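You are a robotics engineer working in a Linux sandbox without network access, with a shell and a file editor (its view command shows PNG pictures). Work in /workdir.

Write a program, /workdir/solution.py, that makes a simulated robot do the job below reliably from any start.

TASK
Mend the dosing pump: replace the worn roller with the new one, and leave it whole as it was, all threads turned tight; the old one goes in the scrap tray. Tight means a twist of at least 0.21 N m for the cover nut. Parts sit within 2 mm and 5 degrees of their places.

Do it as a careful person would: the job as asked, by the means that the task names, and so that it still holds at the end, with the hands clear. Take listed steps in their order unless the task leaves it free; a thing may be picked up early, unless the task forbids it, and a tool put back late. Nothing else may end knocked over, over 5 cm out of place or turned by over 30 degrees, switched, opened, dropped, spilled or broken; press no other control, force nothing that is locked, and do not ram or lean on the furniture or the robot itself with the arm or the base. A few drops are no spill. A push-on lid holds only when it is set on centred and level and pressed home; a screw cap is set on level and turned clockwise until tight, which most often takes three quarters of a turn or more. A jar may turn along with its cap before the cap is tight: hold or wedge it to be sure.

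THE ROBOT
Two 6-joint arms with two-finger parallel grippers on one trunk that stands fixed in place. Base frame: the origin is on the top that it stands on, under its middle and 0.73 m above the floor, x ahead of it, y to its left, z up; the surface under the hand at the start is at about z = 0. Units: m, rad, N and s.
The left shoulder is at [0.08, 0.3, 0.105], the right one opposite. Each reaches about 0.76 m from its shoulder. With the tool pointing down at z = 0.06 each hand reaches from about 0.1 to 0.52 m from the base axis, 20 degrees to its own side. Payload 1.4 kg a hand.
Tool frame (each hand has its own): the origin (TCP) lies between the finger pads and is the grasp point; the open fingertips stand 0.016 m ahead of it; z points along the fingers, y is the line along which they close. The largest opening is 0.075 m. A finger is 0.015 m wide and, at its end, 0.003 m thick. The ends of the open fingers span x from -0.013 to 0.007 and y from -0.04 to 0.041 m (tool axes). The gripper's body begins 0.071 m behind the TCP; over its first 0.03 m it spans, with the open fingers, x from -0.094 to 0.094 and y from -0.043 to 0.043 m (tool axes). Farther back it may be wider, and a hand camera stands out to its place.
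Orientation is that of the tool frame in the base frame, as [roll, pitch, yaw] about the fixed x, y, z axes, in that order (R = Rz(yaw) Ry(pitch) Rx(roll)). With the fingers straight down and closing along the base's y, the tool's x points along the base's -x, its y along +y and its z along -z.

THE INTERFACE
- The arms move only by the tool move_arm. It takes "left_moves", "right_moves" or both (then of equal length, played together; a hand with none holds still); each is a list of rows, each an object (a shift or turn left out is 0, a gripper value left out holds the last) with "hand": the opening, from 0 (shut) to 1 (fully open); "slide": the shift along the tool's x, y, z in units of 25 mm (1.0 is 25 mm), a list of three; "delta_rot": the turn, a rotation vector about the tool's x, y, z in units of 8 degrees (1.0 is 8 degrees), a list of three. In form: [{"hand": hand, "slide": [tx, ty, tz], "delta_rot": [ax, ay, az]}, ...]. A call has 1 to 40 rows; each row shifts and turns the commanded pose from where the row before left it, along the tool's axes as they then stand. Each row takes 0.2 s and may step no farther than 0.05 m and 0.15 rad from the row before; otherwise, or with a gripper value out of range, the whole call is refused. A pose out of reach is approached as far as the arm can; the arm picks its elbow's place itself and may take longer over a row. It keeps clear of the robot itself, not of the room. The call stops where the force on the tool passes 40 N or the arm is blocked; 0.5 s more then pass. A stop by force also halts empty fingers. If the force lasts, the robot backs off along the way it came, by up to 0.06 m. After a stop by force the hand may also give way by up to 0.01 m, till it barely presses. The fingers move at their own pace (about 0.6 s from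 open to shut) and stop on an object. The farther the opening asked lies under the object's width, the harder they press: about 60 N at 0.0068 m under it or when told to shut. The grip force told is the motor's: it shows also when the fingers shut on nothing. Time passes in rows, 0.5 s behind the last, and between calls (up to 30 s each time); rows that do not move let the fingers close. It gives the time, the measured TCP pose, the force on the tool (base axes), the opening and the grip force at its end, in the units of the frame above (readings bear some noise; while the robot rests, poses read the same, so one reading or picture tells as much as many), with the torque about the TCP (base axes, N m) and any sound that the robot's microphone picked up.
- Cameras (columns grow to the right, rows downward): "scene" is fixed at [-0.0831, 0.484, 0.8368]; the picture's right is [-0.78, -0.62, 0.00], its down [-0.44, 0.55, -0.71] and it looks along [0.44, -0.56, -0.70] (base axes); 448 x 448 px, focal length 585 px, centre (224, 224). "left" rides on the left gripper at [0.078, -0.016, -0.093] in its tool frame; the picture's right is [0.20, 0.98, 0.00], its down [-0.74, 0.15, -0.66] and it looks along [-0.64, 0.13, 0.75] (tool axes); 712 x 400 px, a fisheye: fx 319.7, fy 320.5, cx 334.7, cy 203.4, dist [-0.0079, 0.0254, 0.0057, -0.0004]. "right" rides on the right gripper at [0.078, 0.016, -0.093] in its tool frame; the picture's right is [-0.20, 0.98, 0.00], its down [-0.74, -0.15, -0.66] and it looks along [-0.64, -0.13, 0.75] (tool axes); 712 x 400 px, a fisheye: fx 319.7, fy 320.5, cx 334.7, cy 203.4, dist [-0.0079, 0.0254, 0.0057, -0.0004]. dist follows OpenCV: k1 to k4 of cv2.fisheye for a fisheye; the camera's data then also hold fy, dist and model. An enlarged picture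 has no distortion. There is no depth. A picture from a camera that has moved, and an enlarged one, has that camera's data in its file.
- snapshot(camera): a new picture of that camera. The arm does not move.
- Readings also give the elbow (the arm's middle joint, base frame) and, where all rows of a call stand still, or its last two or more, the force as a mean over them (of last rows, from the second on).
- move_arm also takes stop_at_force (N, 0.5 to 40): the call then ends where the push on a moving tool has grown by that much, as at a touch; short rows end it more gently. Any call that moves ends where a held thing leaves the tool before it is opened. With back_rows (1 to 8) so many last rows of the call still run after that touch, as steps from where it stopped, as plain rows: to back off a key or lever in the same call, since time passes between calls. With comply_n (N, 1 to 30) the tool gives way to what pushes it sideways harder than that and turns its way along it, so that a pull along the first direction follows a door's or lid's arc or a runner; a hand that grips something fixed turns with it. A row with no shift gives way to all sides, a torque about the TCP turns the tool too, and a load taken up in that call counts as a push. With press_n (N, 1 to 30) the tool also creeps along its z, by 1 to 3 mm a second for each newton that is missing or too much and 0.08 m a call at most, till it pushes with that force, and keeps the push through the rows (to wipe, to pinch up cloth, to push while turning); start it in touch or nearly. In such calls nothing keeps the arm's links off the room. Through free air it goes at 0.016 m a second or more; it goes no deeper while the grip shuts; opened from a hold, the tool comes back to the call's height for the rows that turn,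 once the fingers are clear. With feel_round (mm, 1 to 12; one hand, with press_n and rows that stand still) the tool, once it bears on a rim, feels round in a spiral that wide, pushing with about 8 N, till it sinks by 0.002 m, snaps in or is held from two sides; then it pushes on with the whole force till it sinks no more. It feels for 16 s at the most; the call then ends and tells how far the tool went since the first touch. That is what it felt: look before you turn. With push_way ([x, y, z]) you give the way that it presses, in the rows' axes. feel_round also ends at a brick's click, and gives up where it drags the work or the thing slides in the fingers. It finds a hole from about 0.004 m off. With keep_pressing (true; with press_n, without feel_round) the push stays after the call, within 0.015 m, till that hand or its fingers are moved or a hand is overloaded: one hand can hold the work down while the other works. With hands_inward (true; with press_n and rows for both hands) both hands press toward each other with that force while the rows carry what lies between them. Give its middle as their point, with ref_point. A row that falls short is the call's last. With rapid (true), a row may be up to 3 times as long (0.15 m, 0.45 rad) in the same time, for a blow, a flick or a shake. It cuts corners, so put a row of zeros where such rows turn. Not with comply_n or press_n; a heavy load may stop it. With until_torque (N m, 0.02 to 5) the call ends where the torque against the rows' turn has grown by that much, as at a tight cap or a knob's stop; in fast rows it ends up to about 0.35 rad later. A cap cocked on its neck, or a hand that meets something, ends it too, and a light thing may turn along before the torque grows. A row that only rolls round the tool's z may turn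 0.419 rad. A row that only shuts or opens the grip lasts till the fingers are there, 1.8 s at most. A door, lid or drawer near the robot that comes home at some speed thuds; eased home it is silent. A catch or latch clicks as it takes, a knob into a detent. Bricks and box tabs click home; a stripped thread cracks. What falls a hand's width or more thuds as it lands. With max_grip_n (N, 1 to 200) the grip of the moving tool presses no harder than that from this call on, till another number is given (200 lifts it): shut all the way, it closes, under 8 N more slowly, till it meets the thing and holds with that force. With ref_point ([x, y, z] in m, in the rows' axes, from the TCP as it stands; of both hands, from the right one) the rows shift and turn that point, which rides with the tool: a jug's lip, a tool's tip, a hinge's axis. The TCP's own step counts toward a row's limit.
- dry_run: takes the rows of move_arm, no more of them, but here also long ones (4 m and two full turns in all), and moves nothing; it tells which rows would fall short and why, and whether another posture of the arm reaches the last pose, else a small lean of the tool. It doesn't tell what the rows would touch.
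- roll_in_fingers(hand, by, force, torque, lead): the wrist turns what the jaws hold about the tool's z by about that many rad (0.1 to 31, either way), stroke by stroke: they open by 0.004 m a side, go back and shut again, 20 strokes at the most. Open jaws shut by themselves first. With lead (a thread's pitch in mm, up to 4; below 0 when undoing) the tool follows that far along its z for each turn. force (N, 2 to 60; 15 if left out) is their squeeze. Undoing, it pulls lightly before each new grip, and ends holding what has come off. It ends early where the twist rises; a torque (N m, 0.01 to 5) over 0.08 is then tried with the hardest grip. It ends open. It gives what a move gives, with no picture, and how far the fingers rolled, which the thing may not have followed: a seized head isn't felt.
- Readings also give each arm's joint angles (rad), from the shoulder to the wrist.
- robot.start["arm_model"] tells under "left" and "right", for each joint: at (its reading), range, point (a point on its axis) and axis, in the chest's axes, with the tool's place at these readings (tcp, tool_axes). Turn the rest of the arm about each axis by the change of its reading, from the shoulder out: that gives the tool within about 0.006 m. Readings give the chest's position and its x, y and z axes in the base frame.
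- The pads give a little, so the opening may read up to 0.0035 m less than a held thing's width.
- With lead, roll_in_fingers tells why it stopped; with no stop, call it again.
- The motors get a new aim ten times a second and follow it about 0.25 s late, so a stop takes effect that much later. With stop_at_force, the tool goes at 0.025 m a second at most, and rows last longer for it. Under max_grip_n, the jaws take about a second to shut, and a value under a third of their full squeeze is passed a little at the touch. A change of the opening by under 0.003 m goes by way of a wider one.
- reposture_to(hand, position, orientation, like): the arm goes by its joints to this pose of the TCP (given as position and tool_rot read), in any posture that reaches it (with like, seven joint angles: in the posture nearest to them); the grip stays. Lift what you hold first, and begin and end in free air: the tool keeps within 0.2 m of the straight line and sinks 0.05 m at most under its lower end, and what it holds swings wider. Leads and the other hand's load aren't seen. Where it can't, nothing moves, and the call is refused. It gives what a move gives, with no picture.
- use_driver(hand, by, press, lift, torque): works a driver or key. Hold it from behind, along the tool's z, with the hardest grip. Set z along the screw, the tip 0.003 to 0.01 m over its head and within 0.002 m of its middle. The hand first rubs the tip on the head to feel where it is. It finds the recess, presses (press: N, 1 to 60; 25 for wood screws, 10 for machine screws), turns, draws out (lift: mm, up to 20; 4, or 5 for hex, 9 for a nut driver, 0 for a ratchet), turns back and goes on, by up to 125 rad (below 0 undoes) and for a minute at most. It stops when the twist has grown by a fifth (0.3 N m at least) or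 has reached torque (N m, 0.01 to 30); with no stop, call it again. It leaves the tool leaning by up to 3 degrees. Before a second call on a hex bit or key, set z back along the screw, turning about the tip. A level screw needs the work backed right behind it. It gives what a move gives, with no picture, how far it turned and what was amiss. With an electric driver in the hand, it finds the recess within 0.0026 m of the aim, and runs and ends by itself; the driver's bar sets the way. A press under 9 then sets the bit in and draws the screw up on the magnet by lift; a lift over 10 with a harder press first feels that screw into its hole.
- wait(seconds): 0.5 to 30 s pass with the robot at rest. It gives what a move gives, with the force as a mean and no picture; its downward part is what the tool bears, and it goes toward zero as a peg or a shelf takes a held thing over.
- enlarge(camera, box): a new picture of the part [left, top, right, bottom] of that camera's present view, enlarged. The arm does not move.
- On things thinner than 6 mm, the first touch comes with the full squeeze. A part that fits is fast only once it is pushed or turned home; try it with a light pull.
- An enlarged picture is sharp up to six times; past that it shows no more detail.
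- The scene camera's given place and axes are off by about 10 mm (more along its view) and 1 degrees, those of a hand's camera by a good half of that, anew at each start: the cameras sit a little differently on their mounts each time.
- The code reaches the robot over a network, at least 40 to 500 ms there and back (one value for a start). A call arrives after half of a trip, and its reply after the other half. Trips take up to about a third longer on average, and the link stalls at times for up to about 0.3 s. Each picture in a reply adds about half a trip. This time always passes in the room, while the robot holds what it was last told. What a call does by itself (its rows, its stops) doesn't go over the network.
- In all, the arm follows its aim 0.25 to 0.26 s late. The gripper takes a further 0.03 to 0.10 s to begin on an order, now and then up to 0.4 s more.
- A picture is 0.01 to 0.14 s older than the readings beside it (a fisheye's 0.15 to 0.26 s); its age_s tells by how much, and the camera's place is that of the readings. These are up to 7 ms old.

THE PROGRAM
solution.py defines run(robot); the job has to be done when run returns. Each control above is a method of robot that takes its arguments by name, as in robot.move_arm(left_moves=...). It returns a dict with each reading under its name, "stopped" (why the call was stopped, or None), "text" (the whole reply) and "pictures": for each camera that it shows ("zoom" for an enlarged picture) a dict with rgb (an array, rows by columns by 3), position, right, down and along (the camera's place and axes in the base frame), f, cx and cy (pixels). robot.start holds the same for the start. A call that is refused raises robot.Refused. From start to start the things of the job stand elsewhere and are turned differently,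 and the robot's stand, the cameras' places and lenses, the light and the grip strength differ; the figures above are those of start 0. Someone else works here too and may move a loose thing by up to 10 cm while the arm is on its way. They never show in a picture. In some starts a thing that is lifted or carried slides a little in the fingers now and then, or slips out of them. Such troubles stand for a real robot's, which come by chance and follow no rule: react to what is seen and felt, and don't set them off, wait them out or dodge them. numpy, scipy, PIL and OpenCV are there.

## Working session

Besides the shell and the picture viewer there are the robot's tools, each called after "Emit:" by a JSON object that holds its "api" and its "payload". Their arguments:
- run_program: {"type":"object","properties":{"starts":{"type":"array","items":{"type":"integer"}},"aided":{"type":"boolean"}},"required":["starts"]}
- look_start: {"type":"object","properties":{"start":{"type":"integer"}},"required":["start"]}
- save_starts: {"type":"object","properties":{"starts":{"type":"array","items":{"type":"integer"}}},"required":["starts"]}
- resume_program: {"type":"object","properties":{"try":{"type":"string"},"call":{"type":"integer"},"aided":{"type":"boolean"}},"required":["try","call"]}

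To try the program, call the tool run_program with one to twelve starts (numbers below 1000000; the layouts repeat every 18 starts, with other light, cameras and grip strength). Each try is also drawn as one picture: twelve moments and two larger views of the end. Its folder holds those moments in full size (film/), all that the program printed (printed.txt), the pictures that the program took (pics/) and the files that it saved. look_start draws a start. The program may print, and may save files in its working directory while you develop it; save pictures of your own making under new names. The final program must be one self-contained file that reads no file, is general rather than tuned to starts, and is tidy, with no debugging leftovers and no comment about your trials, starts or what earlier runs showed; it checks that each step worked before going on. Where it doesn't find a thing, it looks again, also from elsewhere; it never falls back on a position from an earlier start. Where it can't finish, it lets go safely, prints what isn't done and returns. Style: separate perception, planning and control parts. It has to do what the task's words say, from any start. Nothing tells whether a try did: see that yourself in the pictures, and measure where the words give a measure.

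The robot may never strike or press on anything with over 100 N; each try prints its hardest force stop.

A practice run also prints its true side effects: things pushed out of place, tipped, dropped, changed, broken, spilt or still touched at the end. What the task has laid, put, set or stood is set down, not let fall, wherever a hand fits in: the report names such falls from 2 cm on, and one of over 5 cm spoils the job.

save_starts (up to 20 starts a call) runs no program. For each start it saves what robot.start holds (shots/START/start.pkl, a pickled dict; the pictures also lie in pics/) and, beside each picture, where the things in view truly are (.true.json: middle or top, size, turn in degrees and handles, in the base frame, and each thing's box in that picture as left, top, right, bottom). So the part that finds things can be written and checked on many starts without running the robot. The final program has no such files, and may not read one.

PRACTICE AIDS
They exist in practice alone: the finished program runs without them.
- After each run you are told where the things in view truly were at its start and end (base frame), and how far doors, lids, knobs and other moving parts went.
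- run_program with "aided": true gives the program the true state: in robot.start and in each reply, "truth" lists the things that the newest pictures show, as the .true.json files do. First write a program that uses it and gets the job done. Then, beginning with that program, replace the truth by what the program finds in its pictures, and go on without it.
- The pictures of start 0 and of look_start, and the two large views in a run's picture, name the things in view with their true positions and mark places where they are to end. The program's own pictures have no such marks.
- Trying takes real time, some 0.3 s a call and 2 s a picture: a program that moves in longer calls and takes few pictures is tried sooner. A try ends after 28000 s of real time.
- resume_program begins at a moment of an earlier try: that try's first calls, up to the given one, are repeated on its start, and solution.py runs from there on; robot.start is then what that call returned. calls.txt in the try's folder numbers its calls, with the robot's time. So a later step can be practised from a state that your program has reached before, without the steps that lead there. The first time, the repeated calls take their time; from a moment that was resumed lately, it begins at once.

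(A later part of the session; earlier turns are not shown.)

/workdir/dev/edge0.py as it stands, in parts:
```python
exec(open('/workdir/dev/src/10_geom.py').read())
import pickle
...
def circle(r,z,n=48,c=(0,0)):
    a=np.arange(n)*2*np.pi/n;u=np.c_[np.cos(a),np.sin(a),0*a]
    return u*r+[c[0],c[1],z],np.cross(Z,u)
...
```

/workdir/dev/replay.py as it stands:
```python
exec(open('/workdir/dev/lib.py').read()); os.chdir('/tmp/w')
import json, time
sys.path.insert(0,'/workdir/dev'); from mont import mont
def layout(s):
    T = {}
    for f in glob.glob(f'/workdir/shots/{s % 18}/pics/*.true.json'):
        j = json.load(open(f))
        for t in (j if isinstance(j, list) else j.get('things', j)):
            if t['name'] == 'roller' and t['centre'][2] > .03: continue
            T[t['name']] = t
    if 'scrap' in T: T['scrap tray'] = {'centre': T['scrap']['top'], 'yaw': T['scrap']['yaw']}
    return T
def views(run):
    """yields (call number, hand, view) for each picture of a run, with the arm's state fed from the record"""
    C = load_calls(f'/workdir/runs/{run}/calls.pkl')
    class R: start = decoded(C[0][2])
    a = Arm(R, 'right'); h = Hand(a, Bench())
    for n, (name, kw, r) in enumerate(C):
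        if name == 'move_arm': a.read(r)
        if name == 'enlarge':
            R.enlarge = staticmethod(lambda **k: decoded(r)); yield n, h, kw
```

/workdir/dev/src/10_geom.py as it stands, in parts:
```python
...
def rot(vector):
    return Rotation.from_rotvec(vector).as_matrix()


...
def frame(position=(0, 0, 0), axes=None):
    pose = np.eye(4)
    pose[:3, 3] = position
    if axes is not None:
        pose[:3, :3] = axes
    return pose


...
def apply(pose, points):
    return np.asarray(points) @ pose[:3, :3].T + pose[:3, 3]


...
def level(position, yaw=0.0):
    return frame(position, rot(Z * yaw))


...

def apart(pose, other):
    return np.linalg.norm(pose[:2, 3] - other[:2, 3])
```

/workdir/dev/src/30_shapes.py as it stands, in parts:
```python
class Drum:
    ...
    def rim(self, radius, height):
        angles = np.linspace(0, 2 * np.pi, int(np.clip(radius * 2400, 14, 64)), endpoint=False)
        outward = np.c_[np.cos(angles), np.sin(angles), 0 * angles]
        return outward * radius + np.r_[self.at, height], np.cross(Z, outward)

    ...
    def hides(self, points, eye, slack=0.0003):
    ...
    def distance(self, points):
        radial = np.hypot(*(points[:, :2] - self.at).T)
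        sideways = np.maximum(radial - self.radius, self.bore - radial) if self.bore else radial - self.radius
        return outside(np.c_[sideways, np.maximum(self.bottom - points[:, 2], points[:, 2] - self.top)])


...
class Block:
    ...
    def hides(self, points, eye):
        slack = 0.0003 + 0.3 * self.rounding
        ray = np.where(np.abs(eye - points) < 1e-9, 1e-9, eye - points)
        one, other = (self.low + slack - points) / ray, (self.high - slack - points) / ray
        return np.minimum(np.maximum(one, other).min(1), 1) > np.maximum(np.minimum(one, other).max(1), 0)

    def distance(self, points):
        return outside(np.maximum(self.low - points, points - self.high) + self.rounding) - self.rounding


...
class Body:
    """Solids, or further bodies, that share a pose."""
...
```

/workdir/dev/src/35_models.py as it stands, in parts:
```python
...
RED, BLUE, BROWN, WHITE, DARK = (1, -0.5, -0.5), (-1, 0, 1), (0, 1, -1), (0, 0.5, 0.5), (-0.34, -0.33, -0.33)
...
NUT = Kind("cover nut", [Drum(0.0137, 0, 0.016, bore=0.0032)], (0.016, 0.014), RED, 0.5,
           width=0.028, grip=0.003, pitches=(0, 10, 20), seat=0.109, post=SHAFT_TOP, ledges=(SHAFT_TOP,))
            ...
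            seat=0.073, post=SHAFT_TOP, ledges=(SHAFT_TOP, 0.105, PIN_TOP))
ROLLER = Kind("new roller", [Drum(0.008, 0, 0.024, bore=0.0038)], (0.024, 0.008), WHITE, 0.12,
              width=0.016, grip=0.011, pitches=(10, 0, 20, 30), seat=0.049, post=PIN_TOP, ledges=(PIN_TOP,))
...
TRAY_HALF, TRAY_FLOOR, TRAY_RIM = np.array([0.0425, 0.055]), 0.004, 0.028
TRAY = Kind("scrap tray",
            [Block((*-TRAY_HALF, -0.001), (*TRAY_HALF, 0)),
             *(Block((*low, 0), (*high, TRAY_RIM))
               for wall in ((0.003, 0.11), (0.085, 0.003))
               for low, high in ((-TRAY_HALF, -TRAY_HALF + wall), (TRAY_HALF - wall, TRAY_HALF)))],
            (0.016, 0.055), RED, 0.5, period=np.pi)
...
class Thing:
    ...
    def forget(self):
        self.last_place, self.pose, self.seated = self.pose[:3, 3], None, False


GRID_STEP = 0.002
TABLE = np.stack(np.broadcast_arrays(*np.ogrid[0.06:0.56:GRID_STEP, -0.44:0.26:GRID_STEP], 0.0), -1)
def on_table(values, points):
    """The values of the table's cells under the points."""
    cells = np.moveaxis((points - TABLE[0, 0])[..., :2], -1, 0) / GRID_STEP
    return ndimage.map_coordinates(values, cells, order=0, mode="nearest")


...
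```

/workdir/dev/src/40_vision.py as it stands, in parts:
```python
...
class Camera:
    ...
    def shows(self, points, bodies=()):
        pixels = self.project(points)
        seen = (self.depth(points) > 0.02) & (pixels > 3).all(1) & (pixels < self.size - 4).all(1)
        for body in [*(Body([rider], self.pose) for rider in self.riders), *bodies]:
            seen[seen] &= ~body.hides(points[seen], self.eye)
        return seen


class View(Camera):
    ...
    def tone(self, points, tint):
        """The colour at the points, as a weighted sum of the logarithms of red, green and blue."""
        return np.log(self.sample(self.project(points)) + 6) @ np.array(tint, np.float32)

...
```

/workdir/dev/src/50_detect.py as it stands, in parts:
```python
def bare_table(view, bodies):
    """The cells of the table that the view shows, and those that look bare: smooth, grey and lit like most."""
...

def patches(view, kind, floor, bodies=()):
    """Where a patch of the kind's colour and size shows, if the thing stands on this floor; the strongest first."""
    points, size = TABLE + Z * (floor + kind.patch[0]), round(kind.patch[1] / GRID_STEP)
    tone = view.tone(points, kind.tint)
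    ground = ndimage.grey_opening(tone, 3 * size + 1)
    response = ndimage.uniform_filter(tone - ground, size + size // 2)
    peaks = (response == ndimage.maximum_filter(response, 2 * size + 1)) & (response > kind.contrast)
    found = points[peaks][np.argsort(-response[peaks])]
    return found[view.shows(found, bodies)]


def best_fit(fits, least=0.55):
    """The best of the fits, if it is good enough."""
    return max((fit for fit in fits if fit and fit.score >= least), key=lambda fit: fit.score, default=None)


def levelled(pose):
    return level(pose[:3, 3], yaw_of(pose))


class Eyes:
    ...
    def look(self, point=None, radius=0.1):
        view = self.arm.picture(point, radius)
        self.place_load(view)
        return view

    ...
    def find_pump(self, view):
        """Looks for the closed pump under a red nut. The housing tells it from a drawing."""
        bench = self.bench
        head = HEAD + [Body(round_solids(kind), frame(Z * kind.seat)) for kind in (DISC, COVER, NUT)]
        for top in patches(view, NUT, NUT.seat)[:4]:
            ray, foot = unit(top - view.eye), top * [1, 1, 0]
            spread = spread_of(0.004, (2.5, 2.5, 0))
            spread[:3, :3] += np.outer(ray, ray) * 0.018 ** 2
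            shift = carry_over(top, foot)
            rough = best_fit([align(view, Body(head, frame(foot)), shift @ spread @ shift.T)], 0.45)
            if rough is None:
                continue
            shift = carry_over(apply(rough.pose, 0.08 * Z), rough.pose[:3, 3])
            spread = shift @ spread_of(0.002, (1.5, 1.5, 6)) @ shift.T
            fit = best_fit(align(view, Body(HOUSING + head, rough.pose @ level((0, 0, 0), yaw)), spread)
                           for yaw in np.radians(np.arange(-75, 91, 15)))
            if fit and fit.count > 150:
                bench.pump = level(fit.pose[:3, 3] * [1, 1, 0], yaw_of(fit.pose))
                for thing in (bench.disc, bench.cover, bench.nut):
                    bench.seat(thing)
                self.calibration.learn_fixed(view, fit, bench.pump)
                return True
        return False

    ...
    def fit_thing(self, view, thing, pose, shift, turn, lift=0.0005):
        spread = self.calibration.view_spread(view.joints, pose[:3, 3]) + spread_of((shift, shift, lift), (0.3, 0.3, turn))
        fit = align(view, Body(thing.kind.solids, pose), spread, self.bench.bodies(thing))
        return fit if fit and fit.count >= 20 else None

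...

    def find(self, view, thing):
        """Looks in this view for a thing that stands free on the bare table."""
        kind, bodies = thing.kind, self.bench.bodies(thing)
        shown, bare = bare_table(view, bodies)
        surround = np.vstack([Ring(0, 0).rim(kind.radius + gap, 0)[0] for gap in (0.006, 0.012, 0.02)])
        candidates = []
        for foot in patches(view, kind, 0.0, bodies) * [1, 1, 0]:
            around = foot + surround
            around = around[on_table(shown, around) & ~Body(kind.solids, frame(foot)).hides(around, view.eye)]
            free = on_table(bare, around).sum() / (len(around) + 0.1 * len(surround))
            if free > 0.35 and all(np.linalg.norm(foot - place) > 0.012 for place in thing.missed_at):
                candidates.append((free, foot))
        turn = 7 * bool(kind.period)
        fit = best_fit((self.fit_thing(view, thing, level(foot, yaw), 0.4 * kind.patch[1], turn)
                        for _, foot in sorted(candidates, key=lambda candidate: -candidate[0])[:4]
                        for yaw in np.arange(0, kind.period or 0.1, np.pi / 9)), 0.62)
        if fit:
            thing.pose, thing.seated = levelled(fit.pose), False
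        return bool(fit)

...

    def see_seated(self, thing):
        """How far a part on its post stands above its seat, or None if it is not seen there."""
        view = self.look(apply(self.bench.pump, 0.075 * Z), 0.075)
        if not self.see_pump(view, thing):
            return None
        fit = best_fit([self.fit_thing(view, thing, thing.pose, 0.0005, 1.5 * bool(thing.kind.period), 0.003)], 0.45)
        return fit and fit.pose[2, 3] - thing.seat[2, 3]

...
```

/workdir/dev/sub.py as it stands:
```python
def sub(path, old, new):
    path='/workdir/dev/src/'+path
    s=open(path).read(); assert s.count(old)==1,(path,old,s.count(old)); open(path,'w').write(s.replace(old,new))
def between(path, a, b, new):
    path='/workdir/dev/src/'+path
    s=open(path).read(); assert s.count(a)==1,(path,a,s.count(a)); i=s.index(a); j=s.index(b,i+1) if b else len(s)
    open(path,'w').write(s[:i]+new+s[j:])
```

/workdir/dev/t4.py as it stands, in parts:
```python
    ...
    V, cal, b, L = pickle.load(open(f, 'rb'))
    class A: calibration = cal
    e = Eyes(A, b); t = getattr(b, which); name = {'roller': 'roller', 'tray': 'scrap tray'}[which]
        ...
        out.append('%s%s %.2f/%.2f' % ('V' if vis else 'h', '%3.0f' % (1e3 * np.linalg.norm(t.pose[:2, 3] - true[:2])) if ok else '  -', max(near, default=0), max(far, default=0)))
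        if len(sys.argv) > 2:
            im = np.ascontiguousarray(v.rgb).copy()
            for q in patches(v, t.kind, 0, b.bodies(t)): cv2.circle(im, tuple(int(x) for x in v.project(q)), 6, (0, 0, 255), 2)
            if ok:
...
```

View /workdir/dev/a.png

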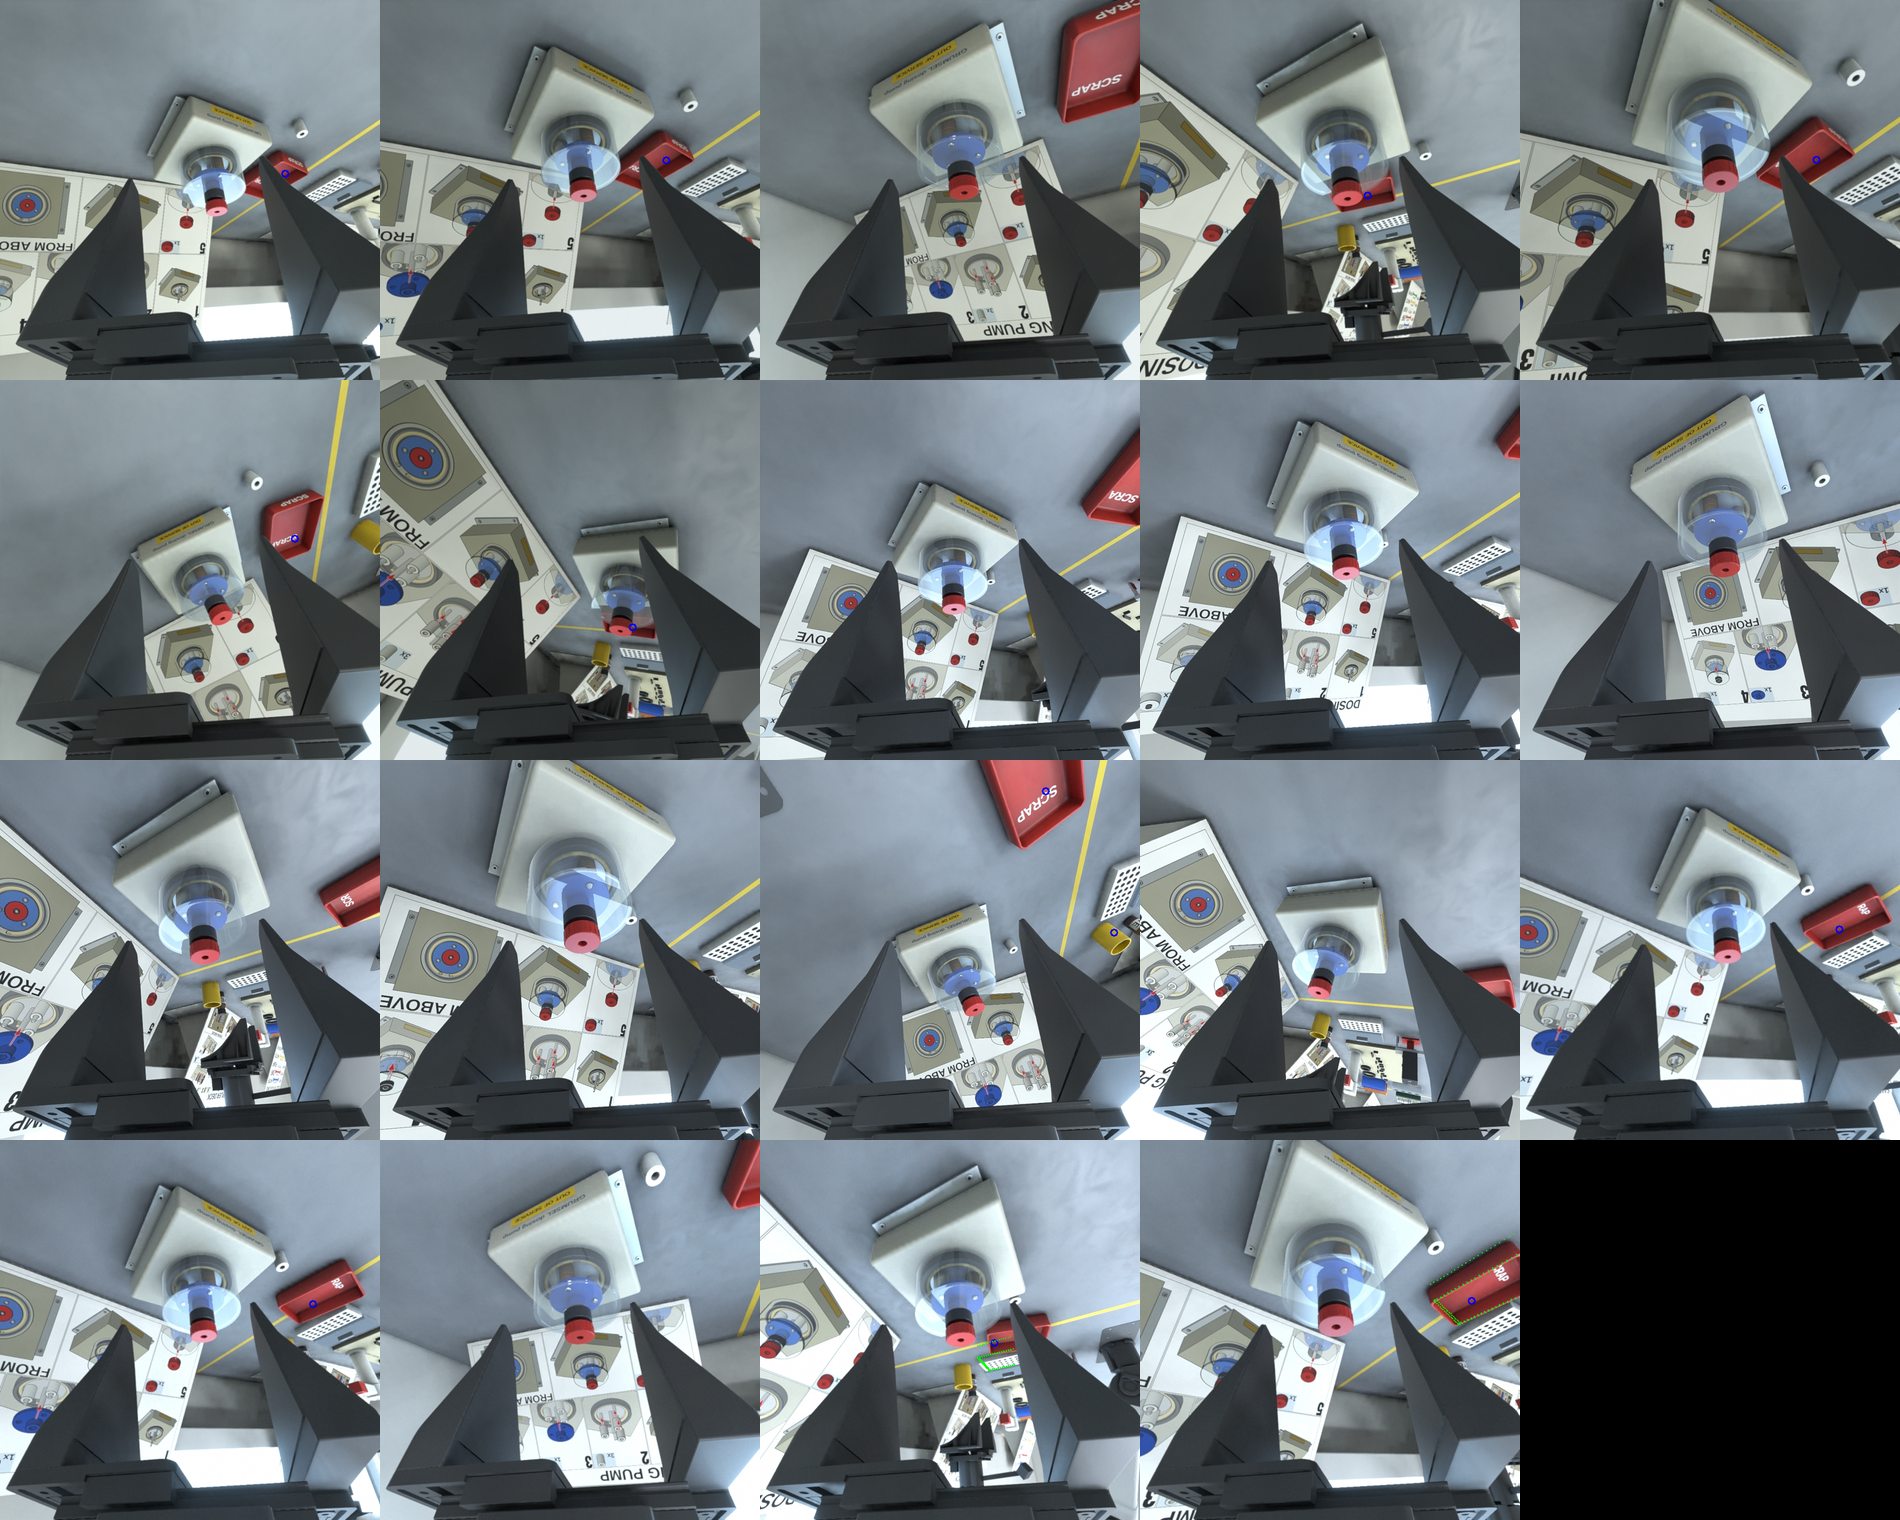

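```bash
cd /workdir/dev && python3 - <<'E'
from sub import *
between('50_detect.py','def patches','def best_fit','''def standout(view, kind, feet):
    """How clearly the kind's coloured ring shows, if the thing stands at each of these places."""
    middle = feet + Z * kind.patch[0]
    inner, outer = (np.sort([view.tone(middle + spoke, kind.tint) for spoke in circle(share * kind.patch[1], 12)], axis=0)
                    for share in (0.72, 1.45))
    return inner[2] - (np.maximum(outer[4], view.tone(middle, kind.tint)) if kind.tint is WHITE else outer[4])


def patches(view, kind, floor, bodies=()):
    """The places on this floor at which the kind's colours show; the clearest first."""
    feet = TABLE + Z * floor
    response = ndimage.uniform_filter(standout(view, kind, feet), round(kind.patch[1] / GRID_STEP / 4))
    peaks = (response == ndimage.maximum_filter(response, round(2 * kind.patch[1] / GRID_STEP))) & (response > kind.contrast)
    found = feet[peaks][np.argsort(-response[peaks])]
    return found[view.shows(found + Z * kind.patch[0], bodies)]


def red_tray(view, bodies):
    """The pose at which the tray's floor and rim best cover what is red in the view, or None."""
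    evidence = 0
    for height in (0.002, TRAY_RIM - 0.002):
        points = TABLE + Z * height
        red = ndimage.binary_closing(view.tone(points, RED) > TRAY.contrast, iterations=5)
        evidence += (red - 0.5) * view.shows(points.reshape(-1, 3), bodies).reshape(red.shape)
    cells = np.stack(np.mgrid[-36:37, -36:37], -1) * GRID_STEP
    best, pose = 0.6, None
    for yaw in np.radians(np.arange(0, 180, 4)):
        inside = (np.abs(cells @ rot(Z * yaw)[:2, :2]) < TRAY_HALF).all(2)
        cover = cv2.filter2D(evidence, -1, inside / inside.sum(), borderType=cv2.BORDER_CONSTANT)
        if cover.max() > best:
            best, pose = cover.max(), level(TABLE.reshape(-1, 3)[cover.argmax()], yaw)
    return pose


''')
sub('10_geom.py','''def apart(pose, other):''','''def circle(radius, count):
    angles = np.linspace(0, 2 * np.pi, count, endpoint=False)
    return radius * np.c_[np.cos(angles), np.sin(angles), 0 * angles]


def apart(pose, other):''')
sub('30_shapes.py','''        angles = np.linspace(0, 2 * np.pi, int(np.clip(radius * 2400, 14, 64)), endpoint=False)
        outward = np.c_[np.cos(angles), np.sin(angles), 0 * angles]
''','''        outward = circle(1.0, int(np.clip(radius * 2400, 14, 64)))
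''')
sub('50_detect.py','''        for top in patches(view, NUT, NUT.seat)[:4]:
''','''        for top in patches(view, NUT, NUT.seat)[:4] + Z * NUT.height:
''')
between('50_detect.py','    def find(self, view, thing):','    def see_seated','''    def fit_loose(self, view, thing, pose, shift, turn):
        """Fits a thing on the table near a pose, and checks its colours."""
        fit = self.fit_thing(view, thing, pose, shift, turn * bool(thing.kind.period))
        return fit if fit and standout(view, thing.kind, fit.pose[None, :3, 3])[0] > thing.kind.contrast else None

    def find(self, view, thing):
        """Looks in this view for a thing that stands free on the bare table."""
        kind, bodies = thing.kind, self.bench.bodies(thing)
        if kind is TRAY:
            thing.pose = red_tray(view, bodies)
            return thing.pose is not None
        shown, bare = bare_table(view, bodies)
        surround = np.vstack([circle(kind.radius + gap, 24) for gap in (0.006, 0.012, 0.02)])
        feet = []
        for foot in patches(view, kind, 0.0, bodies):
            around = foot + surround
            around = around[on_table(shown, around) & ~Body(kind.solids, frame(foot)).hides(around, view.eye)]
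            if (on_table(bare, around).sum() > 0.4 * len(around) + 3
                    and Body(bodies).distance(foot[None] + 0.002 * Z)[0] > kind.radius - 0.004
                    and all(np.linalg.norm(foot - place) > 0.012 for place in thing.missed_at)):
                feet.append(foot)
        fit = best_fit(self.fit_loose(view, thing, level(foot, yaw), 0.3 * kind.patch[1], 7)
                       for foot in feet[:4] for yaw in np.arange(0, kind.period or 0.1, np.pi / 9))
        if fit:
            thing.pose, thing.seated = levelled(fit.pose), False
        return bool(fit)

    def see_again(self, thing):
        """Measures a thing from close by, where it is believed to stand; forgets it if it has gone."""
        if thing.seated:
            return self.see_seated(thing) is not None
        view = self.look(apply(thing.pose, Z * thing.kind.patch[0]), 0.045 + thing.kind.patch[1])
        fit = best_fit([self.fit_loose(view, thing, thing.pose, 0.003, 4)])
        if fit:
            thing.pose = levelled(fit.pose)
        else:
            thing.missed_at.append(thing.pose[:3, 3])
            thing.forget()
        return bool(fit)

''')
E
sed -i 's/for q in patches(v, t.kind, 0, b.bodies(t)): cv2.circle(im, tuple(int(x) for x in v.project(q))/for q in patches(v, t.kind, 0, b.bodies(t)): cv2.circle(im, tuple(int(x) for x in v.project(q + Z * t.kind.patch[0]))/' t4.py
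sed -i "s/        if len(sys.argv) > 2:\$/        if which == 'roller': out[-1] += ' %.2f' % standout(v, t.kind, true + np.array([[x, y, 0] for x in (-.002, -.001, 0, .001, .002) for y in (-.002, -.001, 0, .001, .002)])).max()\n        elif ok: out[-1] = out[-1][:4] + ' %3.0f' % dg(wrap(yaw_of(t.pose) - yaw_of(b.pump) - np.radians(L[name]['yaw'] + 90), np.pi))\n        if len(sys.argv) > 2:/" t4.py
time python3 t4.py roller; time python3 t4.py tray
```

```text
 0 V  1 0.78/0.00 0.45 | V  1 0.74/0.57 0.51 | h  - 0.00/0.31 0.03 | V  1 0.81/0.33 0.44 | V  1 0.57/0.46 0.51 | V  1 0.72/0.43 0.49 | h  - 0.00/0.39 0.01
 1 h  - 0.00/0.49 0.08 | h  - 0.00/0.51 0.04 | h  - 0.00/0.52 0.07 | V  0 0.76/0.51 0.45 | h  - 0.00/0.38 0.12
11 h  - 0.00/0.40 0.01 | V  - 0.00/0.31 0.44 | V  - 0.00/0.52 0.58 | V  - 0.00/0.38 0.47 | V  0 0.79/0.47 0.51
13 V  1 0.79/0.50 0.70 | V  1 0.87/0.46 0.69 | V  1 0.91/0.37 0.64 | V  1 0.75/0.00 0.74 | V  0 0.85/0.44 0.80
15 V  1 0.66/0.38 0.47 | h  - 0.00/0.38 0.01 | h271 0.00/0.55 0.00 | V  1 0.77/0.00 0.47 | h  - 0.00/0.70 0.02
17 h  - 0.00/0.45 -0.29 | h  - 0.00/0.43 0.07 | h  - 0.00/0.56 0.52 | V  1 0.82/0.43 0.53 | h  - 0.00/0.44 -0.00
 3 V  1 0.70/0.32 0.31 | V  - 0.00/0.50 0.37 | V  - 0.00/0.38 0.49 | h  - 0.00/0.35 0.62 | V  - 0.00/0.29 0.41 | V200 0.00/0.63 0.37 | h  - 0.00/0.40 -0.20
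 4 V  1 0.69/0.41 0.40 | V  1 0.76/0.37 0.43 | V  1 0.59/0.29 0.54 | V  1 0.79/0.32 0.49 | V  - 0.00/0.51 0.45
 5 V  2 0.75/0.41 0.48 | V  1 0.74/0.53 0.50 | h  - 0.00/0.77 0.00 | V  1 0.82/0.37 0.45 | V  1 0.62/0.29 0.55
 6 V  - 0.00/0.40 0.44 | h169 0.00/0.59 0.19 | V  1 0.71/0.41 0.58 | V  - 0.00/0.50 0.61 | V  1 0.88/0.38 0.57 | V  1 0.72/0.31 0.46 | V  1 0.74/0.44 0.51
 7 V  1 0.71/0.00 0.44 | V  1 0.70/0.32 0.43 | V  - 0.00/0.00 0.47 | h  - 0.00/0.47 0.22 | V  0 0.67/0.43 0.39
 8 V  - 0.00/0.47 0.38 | h346 0.00/0.57 0.01 | h311 0.00/0.58 0.01 | V  1 0.68/0.51 0.35 | h  - 0.00/0.51 0.00
 0 h  - 0.00/0.00 | h  - 0.00/0.00 | V  - 0.41/0.51 | V  - 0.00/0.00 | V  - 0.54/0.46 | V  - 0.60/0.33 | h  - 0.00/0.00
 1 h  - 0.00/0.00 | h  - 0.00/0.00 | V  - 0.00/0.00 | h  - 0.00/0.00 | h  - 0.00/0.00
11 h  - 0.00/0.00 | V  0  90 | h  - 0.00/0.00 | V  - 0.58/0.48 | h  - 0.00/0.00
13 V  1 -90 | V  1 -90 | h  - 0.00/0.00 | V  2 -90 | h  - 0.00/0.00
15 h  - 0.00/0.00 | h  - 0.00/0.00 | h  - 0.00/0.00 | V  2  88 | V  - 0.78/0.76
17 V  - 0.57/0.54 | V  - 0.53/0.47 | V 18  -0 | V  - 0.00/0.00 | V  1  90
 3 h  1  90 | h  - 0.00/0.00 | h  - 0.00/0.00 | V  1  90 | h  - 0.00/0.00 | V  - 0.55/0.42 | h  - 0.00/0.00
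 4 h  - 0.00/0.00 | h  - 0.00/0.00 | h  - 0.00/0.00 | V  2 -90 | h  - 0.00/0.00
 5 V  4 -89 | V  2 -90 | h  - 0.00/0.00 | h  - 0.00/0.00 | V  1 -89
 6 V  0  89 | h  - 0.00/0.00 | h  - 0.00/0.00 | V  1 -90 | h  - 0.00/0.00 | h  - 0.00/0.00 | V  - 0.46/0.34
 7 V  - 0.55/0.50 | V  - 0.52/0.46 | h  - 0.00/0.00 | h  - 0.00/0.00 | V  1 -90
 8 V  3  90 | V  2  90 | h  - 0.00/0.00 | V  - 0.63/0.58 | h  3 -89
real	0m26.691s
user	0m43.763s
sys	0m0.417s

real	0m37.622s
user	1m7.121s
sys	0m0.431s
```

```bash
cd /workdir/dev && sed -i "s/    class A: calibration = cal/    for th, k in zip(b.things, (NUT, COVER, DISC, WORN_ROLLER, ROLLER, TRAY)): th.kind = k\n    class A: calibration = cal/; s/L\[name\]\['yaw'\] + 90/L[name]['yaw']/" t4.py; time python3 t4.py roller; time python3 t4.py tray
```

```text
 0 V  1 0.78/0.59 0.45 | V  1 0.74/0.53 0.51 | h  - 0.00/0.38 -0.02 | V  1 0.81/0.53 0.44 | V  1 0.57/0.49 0.51 | V  1 0.72/0.57 0.49 | h  - 0.00/0.48 0.00
 1 h315 0.00/0.65 0.00 | h  - 0.00/0.60 -0.02 | h  - 0.00/0.00 -0.03 | V  0 0.76/0.59 0.45 | h  - 0.00/0.51 -0.01
11 h  - 0.00/0.57 0.00 | V  - 0.00/0.53 0.44 | V  1 0.82/0.00 0.58 | V  1 0.75/0.69 0.47 | V  0 0.79/0.56 0.51
13 V  1 0.79/0.54 0.70 | V  1 0.87/0.46 0.69 | V  1 0.91/0.00 0.64 | V  1 0.75/0.45 0.74 | V  0 0.85/0.44 0.80
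15 V  1 0.66/0.50 0.47 | h  - 0.00/0.00 -0.00 | h  - 0.00/0.00 -0.02 | V  1 0.77/0.00 0.47 | h  - 0.00/0.60 -0.02
17 h  - 0.00/0.69 -0.29 | h  - 0.00/0.53 -0.02 | h  - 0.00/0.00 -0.00 | V  - 0.00/0.60 0.08 | h  - 0.00/0.54 -0.05
 3 V  1 0.70/0.47 0.31 | V  - 0.00/0.54 0.33 | V  1 0.75/0.00 0.49 | h  - 0.00/0.50 -0.05 | V  0 0.67/0.44 0.41 | V200 0.00/0.63 0.37 | h  - 0.00/0.66 -0.26
 4 V  1 0.69/0.62 0.40 | V  1 0.76/0.54 0.43 | V  1 0.59/0.00 0.54 | V  1 0.79/0.55 0.49 | V  0 0.69/0.46 0.45
 5 V  2 0.75/0.00 0.48 | V  1 0.74/0.60 0.50 | h  - 0.00/0.00 -0.01 | V  1 0.82/0.34 0.45 | V  1 0.62/0.51 0.55
 6 V  1 0.82/0.53 0.44 | h  - 0.00/0.54 0.19 | V  1 0.71/0.00 0.58 | V  - 0.00/0.55 0.08 | V  1 0.88/0.38 0.57 | V  1 0.72/0.00 0.46 | V  1 0.74/0.54 0.51
 7 V  1 0.71/0.00 0.44 | V  1 0.70/0.00 0.43 | V  1 0.71/0.46 0.47 | h  - 0.00/0.49 0.22 | V  0 0.67/0.50 0.39
 8 V  2 0.63/0.57 0.38 | h346 0.00/0.57 -0.00 | h  - 0.00/0.00 -0.01 | V  1 0.68/0.69 0.35 | h  - 0.00/0.51 0.00
 0 h  - 0.00/0.00 | h  - 0.00/0.00 | V  2   2 | V  - 0.00/0.00 | V  2  -2 | V  1  -2 | h  - 0.00/0.00
 1 h  - 0.00/0.00 | h  - 0.00/0.00 | V  3   2 | h  - 0.00/0.00 | h  5   2
11 h  - 0.00/0.00 | V  - 0.00/0.00 | h  - 0.00/0.00 | V 19 -87 | h  - 0.00/0.00
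13 V  2  -2 | V  4  -2 | h  - 0.00/0.00 | V  4  -2 | h  - 0.00/0.00
15 h  - 0.00/0.00 | h  - 0.00/0.00 | h  - 0.00/0.00 | V  9  -0 | V  4  -0
17 V 14  85 | V  2   1 | V  - 0.00/0.00 | V  - 0.00/0.00 | V  2   1
 3 h  - 0.00/0.00 | h  - 0.00/0.00 | h  - 0.00/0.00 | V  - 0.00/0.00 | h  - 0.00/0.00 | V  4   1 | h  - 0.00/0.00
 4 h  - 0.00/0.00 | h  - 0.00/0.00 | h  - 0.00/0.00 | V  2   1 | h  - 0.00/0.00
 5 V  5   6 | V  2   2 | h  - 0.00/0.00 | h  - 0.00/0.00 | V  2   2
 6 V  4  -2 | h  - 0.00/0.00 | h  - 0.00/0.00 | V  4   2 | h  - 0.00/0.00 | h  - 0.00/0.00 | V  4   2
 7 V  2   1 | V  4   1 | h  - 0.00/0.00 | h  - 0.00/0.00 | V  2   1
 8 V  1   2 | V 17  90 | h  - 0.00/0.00 | V  - 0.00/0.00 | h  - 0.00/0.00
real	0m22.514s
user	0m36.577s
sys	0m0.367s

real	0m23.286s
user	0m37.161s
sys	0m0.767s
```

```bash
cd /workdir/dev && python3 - <<'E'
from sub import *
between('50_detect.py','def red_tray','def best_fit','''def red_tray(view, bodies):
    """The pose at which the tray's floor and rim best match what is red in the view, or None."""
    layers = []
    for height in (0.002, TRAY_RIM - 0.002):
        points = TABLE + Z * height
        shown = view.shows(points.reshape(-1, 3), bodies).reshape(TABLE.shape[:2])
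        red = ndimage.binary_closing(shown & (view.tone(points, RED) > TRAY.contrast), np.ones((3, 3)), iterations=4)
        layers.append((2.0 * red - 1) * shown)
    evidence, cells = np.min(layers, axis=0), np.stack(np.mgrid[-44:45, -44:45], -1) * GRID_STEP
    best, pose = 0.65, None
    for yaw in np.radians(np.arange(0, 180, 4)):
        beyond = (np.abs(cells @ rot(Z * yaw)[:2, :2]) - TRAY_HALF).max(2)
        inside, round_it = beyond < 0, (beyond > 0.002) & (beyond < 0.016)
        match = (ndimage_sum(evidence, inside) - 2 * ndimage_sum(np.maximum(evidence, 0), round_it)) / inside.sum()
        if match.max() > best:
            best, pose = match.max(), level(TABLE.reshape(-1, 3)[match.argmax()], yaw)
    return pose


'''.replace('ndimage_sum','sum_under'))
sub('50_detect.py','def red_tray','''def sum_under(values, mask):
    return cv2.filter2D(values, -1, 1.0 * mask, borderType=cv2.BORDER_CONSTANT)


def red_tray''')
sub('35_models.py','(0.024, 0.008), WHITE, 0.12,','(0.024, 0.008), WHITE, 0.18,')
E
python3 t4.py tray; python3 t4.py roller;  python3 t4.py roller 1 3 8 17 >/dev/null
```

```text
 0 h  - 0.00/0.00 | h  - 0.00/0.00 | V  4   2 | V  - 0.00/0.00 | V  - 0.00/0.00 | V  1  -2 | h  - 0.00/0.00
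 1 h  - 0.00/0.00 | h  - 0.00/0.00 | V  3   2 | h  - 0.00/0.00 | h  - 0.00/0.00
11 h  - 0.00/0.00 | V  - 0.00/0.00 | h  - 0.00/0.00 | V  - 0.00/0.00 | h  - 0.00/0.00
13 V  2  -2 | V  - 0.00/0.00 | h  - 0.00/0.00 | V  4  -2 | h  - 0.00/0.00
15 h  - 0.00/0.00 | h  - 0.00/0.00 | h  - 0.00/0.00 | V  - 0.00/0.00 | V  - 0.00/0.00
17 V  - 0.00/0.00 | V  3   1 | V  - 0.00/0.00 | V  - 0.00/0.00 | V  2   1
 3 h  - 0.00/0.00 | h  - 0.00/0.00 | h  - 0.00/0.00 | V  - 0.00/0.00 | h  - 0.00/0.00 | V  - 0.00/0.00 | h  - 0.00/0.00
 4 h  - 0.00/0.00 | h  - 0.00/0.00 | h  - 0.00/0.00 | V  3   1 | h  - 0.00/0.00
 5 V  - 0.00/0.00 | V  2   2 | h  - 0.00/0.00 | h  - 0.00/0.00 | V  2   2
 6 V  - 0.00/0.00 | h  - 0.00/0.00 | h  - 0.00/0.00 | V  - 0.00/0.00 | h  - 0.00/0.00 | h  - 0.00/0.00 | V  4   2
 7 V  2   1 | V  4   1 | h  - 0.00/0.00 | h  - 0.00/0.00 | V  2   1
 8 V  1   2 | V  - 0.00/0.00 | h  - 0.00/0.00 | V  - 0.00/0.00 | h  - 0.00/0.00
 0 V  1 0.78/0.59 0.45 | V  1 0.74/0.53 0.51 | h  - 0.00/0.38 -0.02 | V  1 0.81/0.53 0.44 | V  1 0.57/0.49 0.51 | V  1 0.72/0.57 0.49 | h  - 0.00/0.00 0.00
 1 h315 0.00/0.65 0.00 | h  - 0.00/0.60 -0.02 | h  - 0.00/0.00 -0.03 | V  0 0.76/0.59 0.45 | h  - 0.00/0.51 -0.01
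11 h  - 0.00/0.57 0.00 | V  - 0.00/0.53 0.44 | V  1 0.82/0.00 0.58 | V  1 0.75/0.69 0.47 | V  0 0.79/0.56 0.51
13 V  1 0.79/0.54 0.70 | V  1 0.87/0.46 0.69 | V  1 0.91/0.00 0.64 | V  1 0.75/0.45 0.74 | V  0 0.85/0.44 0.80
15 V  1 0.66/0.50 0.47 | h  - 0.00/0.00 -0.00 | h  - 0.00/0.00 -0.02 | V  1 0.77/0.00 0.47 | h  - 0.00/0.60 -0.02
17 h  - 0.00/0.69 -0.29 | h  - 0.00/0.53 -0.02 | h  - 0.00/0.00 -0.00 | V  - 0.00/0.60 0.08 | h  - 0.00/0.54 -0.05
 3 V  1 0.70/0.47 0.31 | V  - 0.00/0.54 0.33 | V  1 0.75/0.00 0.49 | h  - 0.00/0.50 -0.05 | V  0 0.67/0.44 0.41 | V200 0.00/0.63 0.37 | h  - 0.00/0.66 -0.26
 4 V  1 0.69/0.62 0.40 | V  1 0.76/0.54 0.43 | V  1 0.59/0.00 0.54 | V  1 0.79/0.55 0.49 | V  0 0.69/0.46 0.45
 5 V  2 0.75/0.00 0.48 | V  1 0.74/0.53 0.50 | h  - 0.00/0.00 -0.01 | V  1 0.82/0.00 0.45 | V  1 0.62/0.29 0.55
 6 V  1 0.82/0.53 0.44 | h  - 0.00/0.54 0.19 | V  1 0.71/0.00 0.58 | V  - 0.00/0.55 0.08 | V  1 0.88/0.38 0.57 | V  1 0.72/0.00 0.46 | V  1 0.74/0.54 0.51
 7 V  1 0.71/0.00 0.44 | V  1 0.70/0.00 0.43 | V  1 0.71/0.00 0.47 | h  - 0.00/0.00 0.22 | V  0 0.67/0.50 0.39
 8 V  2 0.63/0.57 0.38 | h346 0.00/0.57 -0.00 | h  - 0.00/0.00 -0.01 | V  1 0.68/0.69 0.35 | h  - 0.00/0.51 0.00
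```

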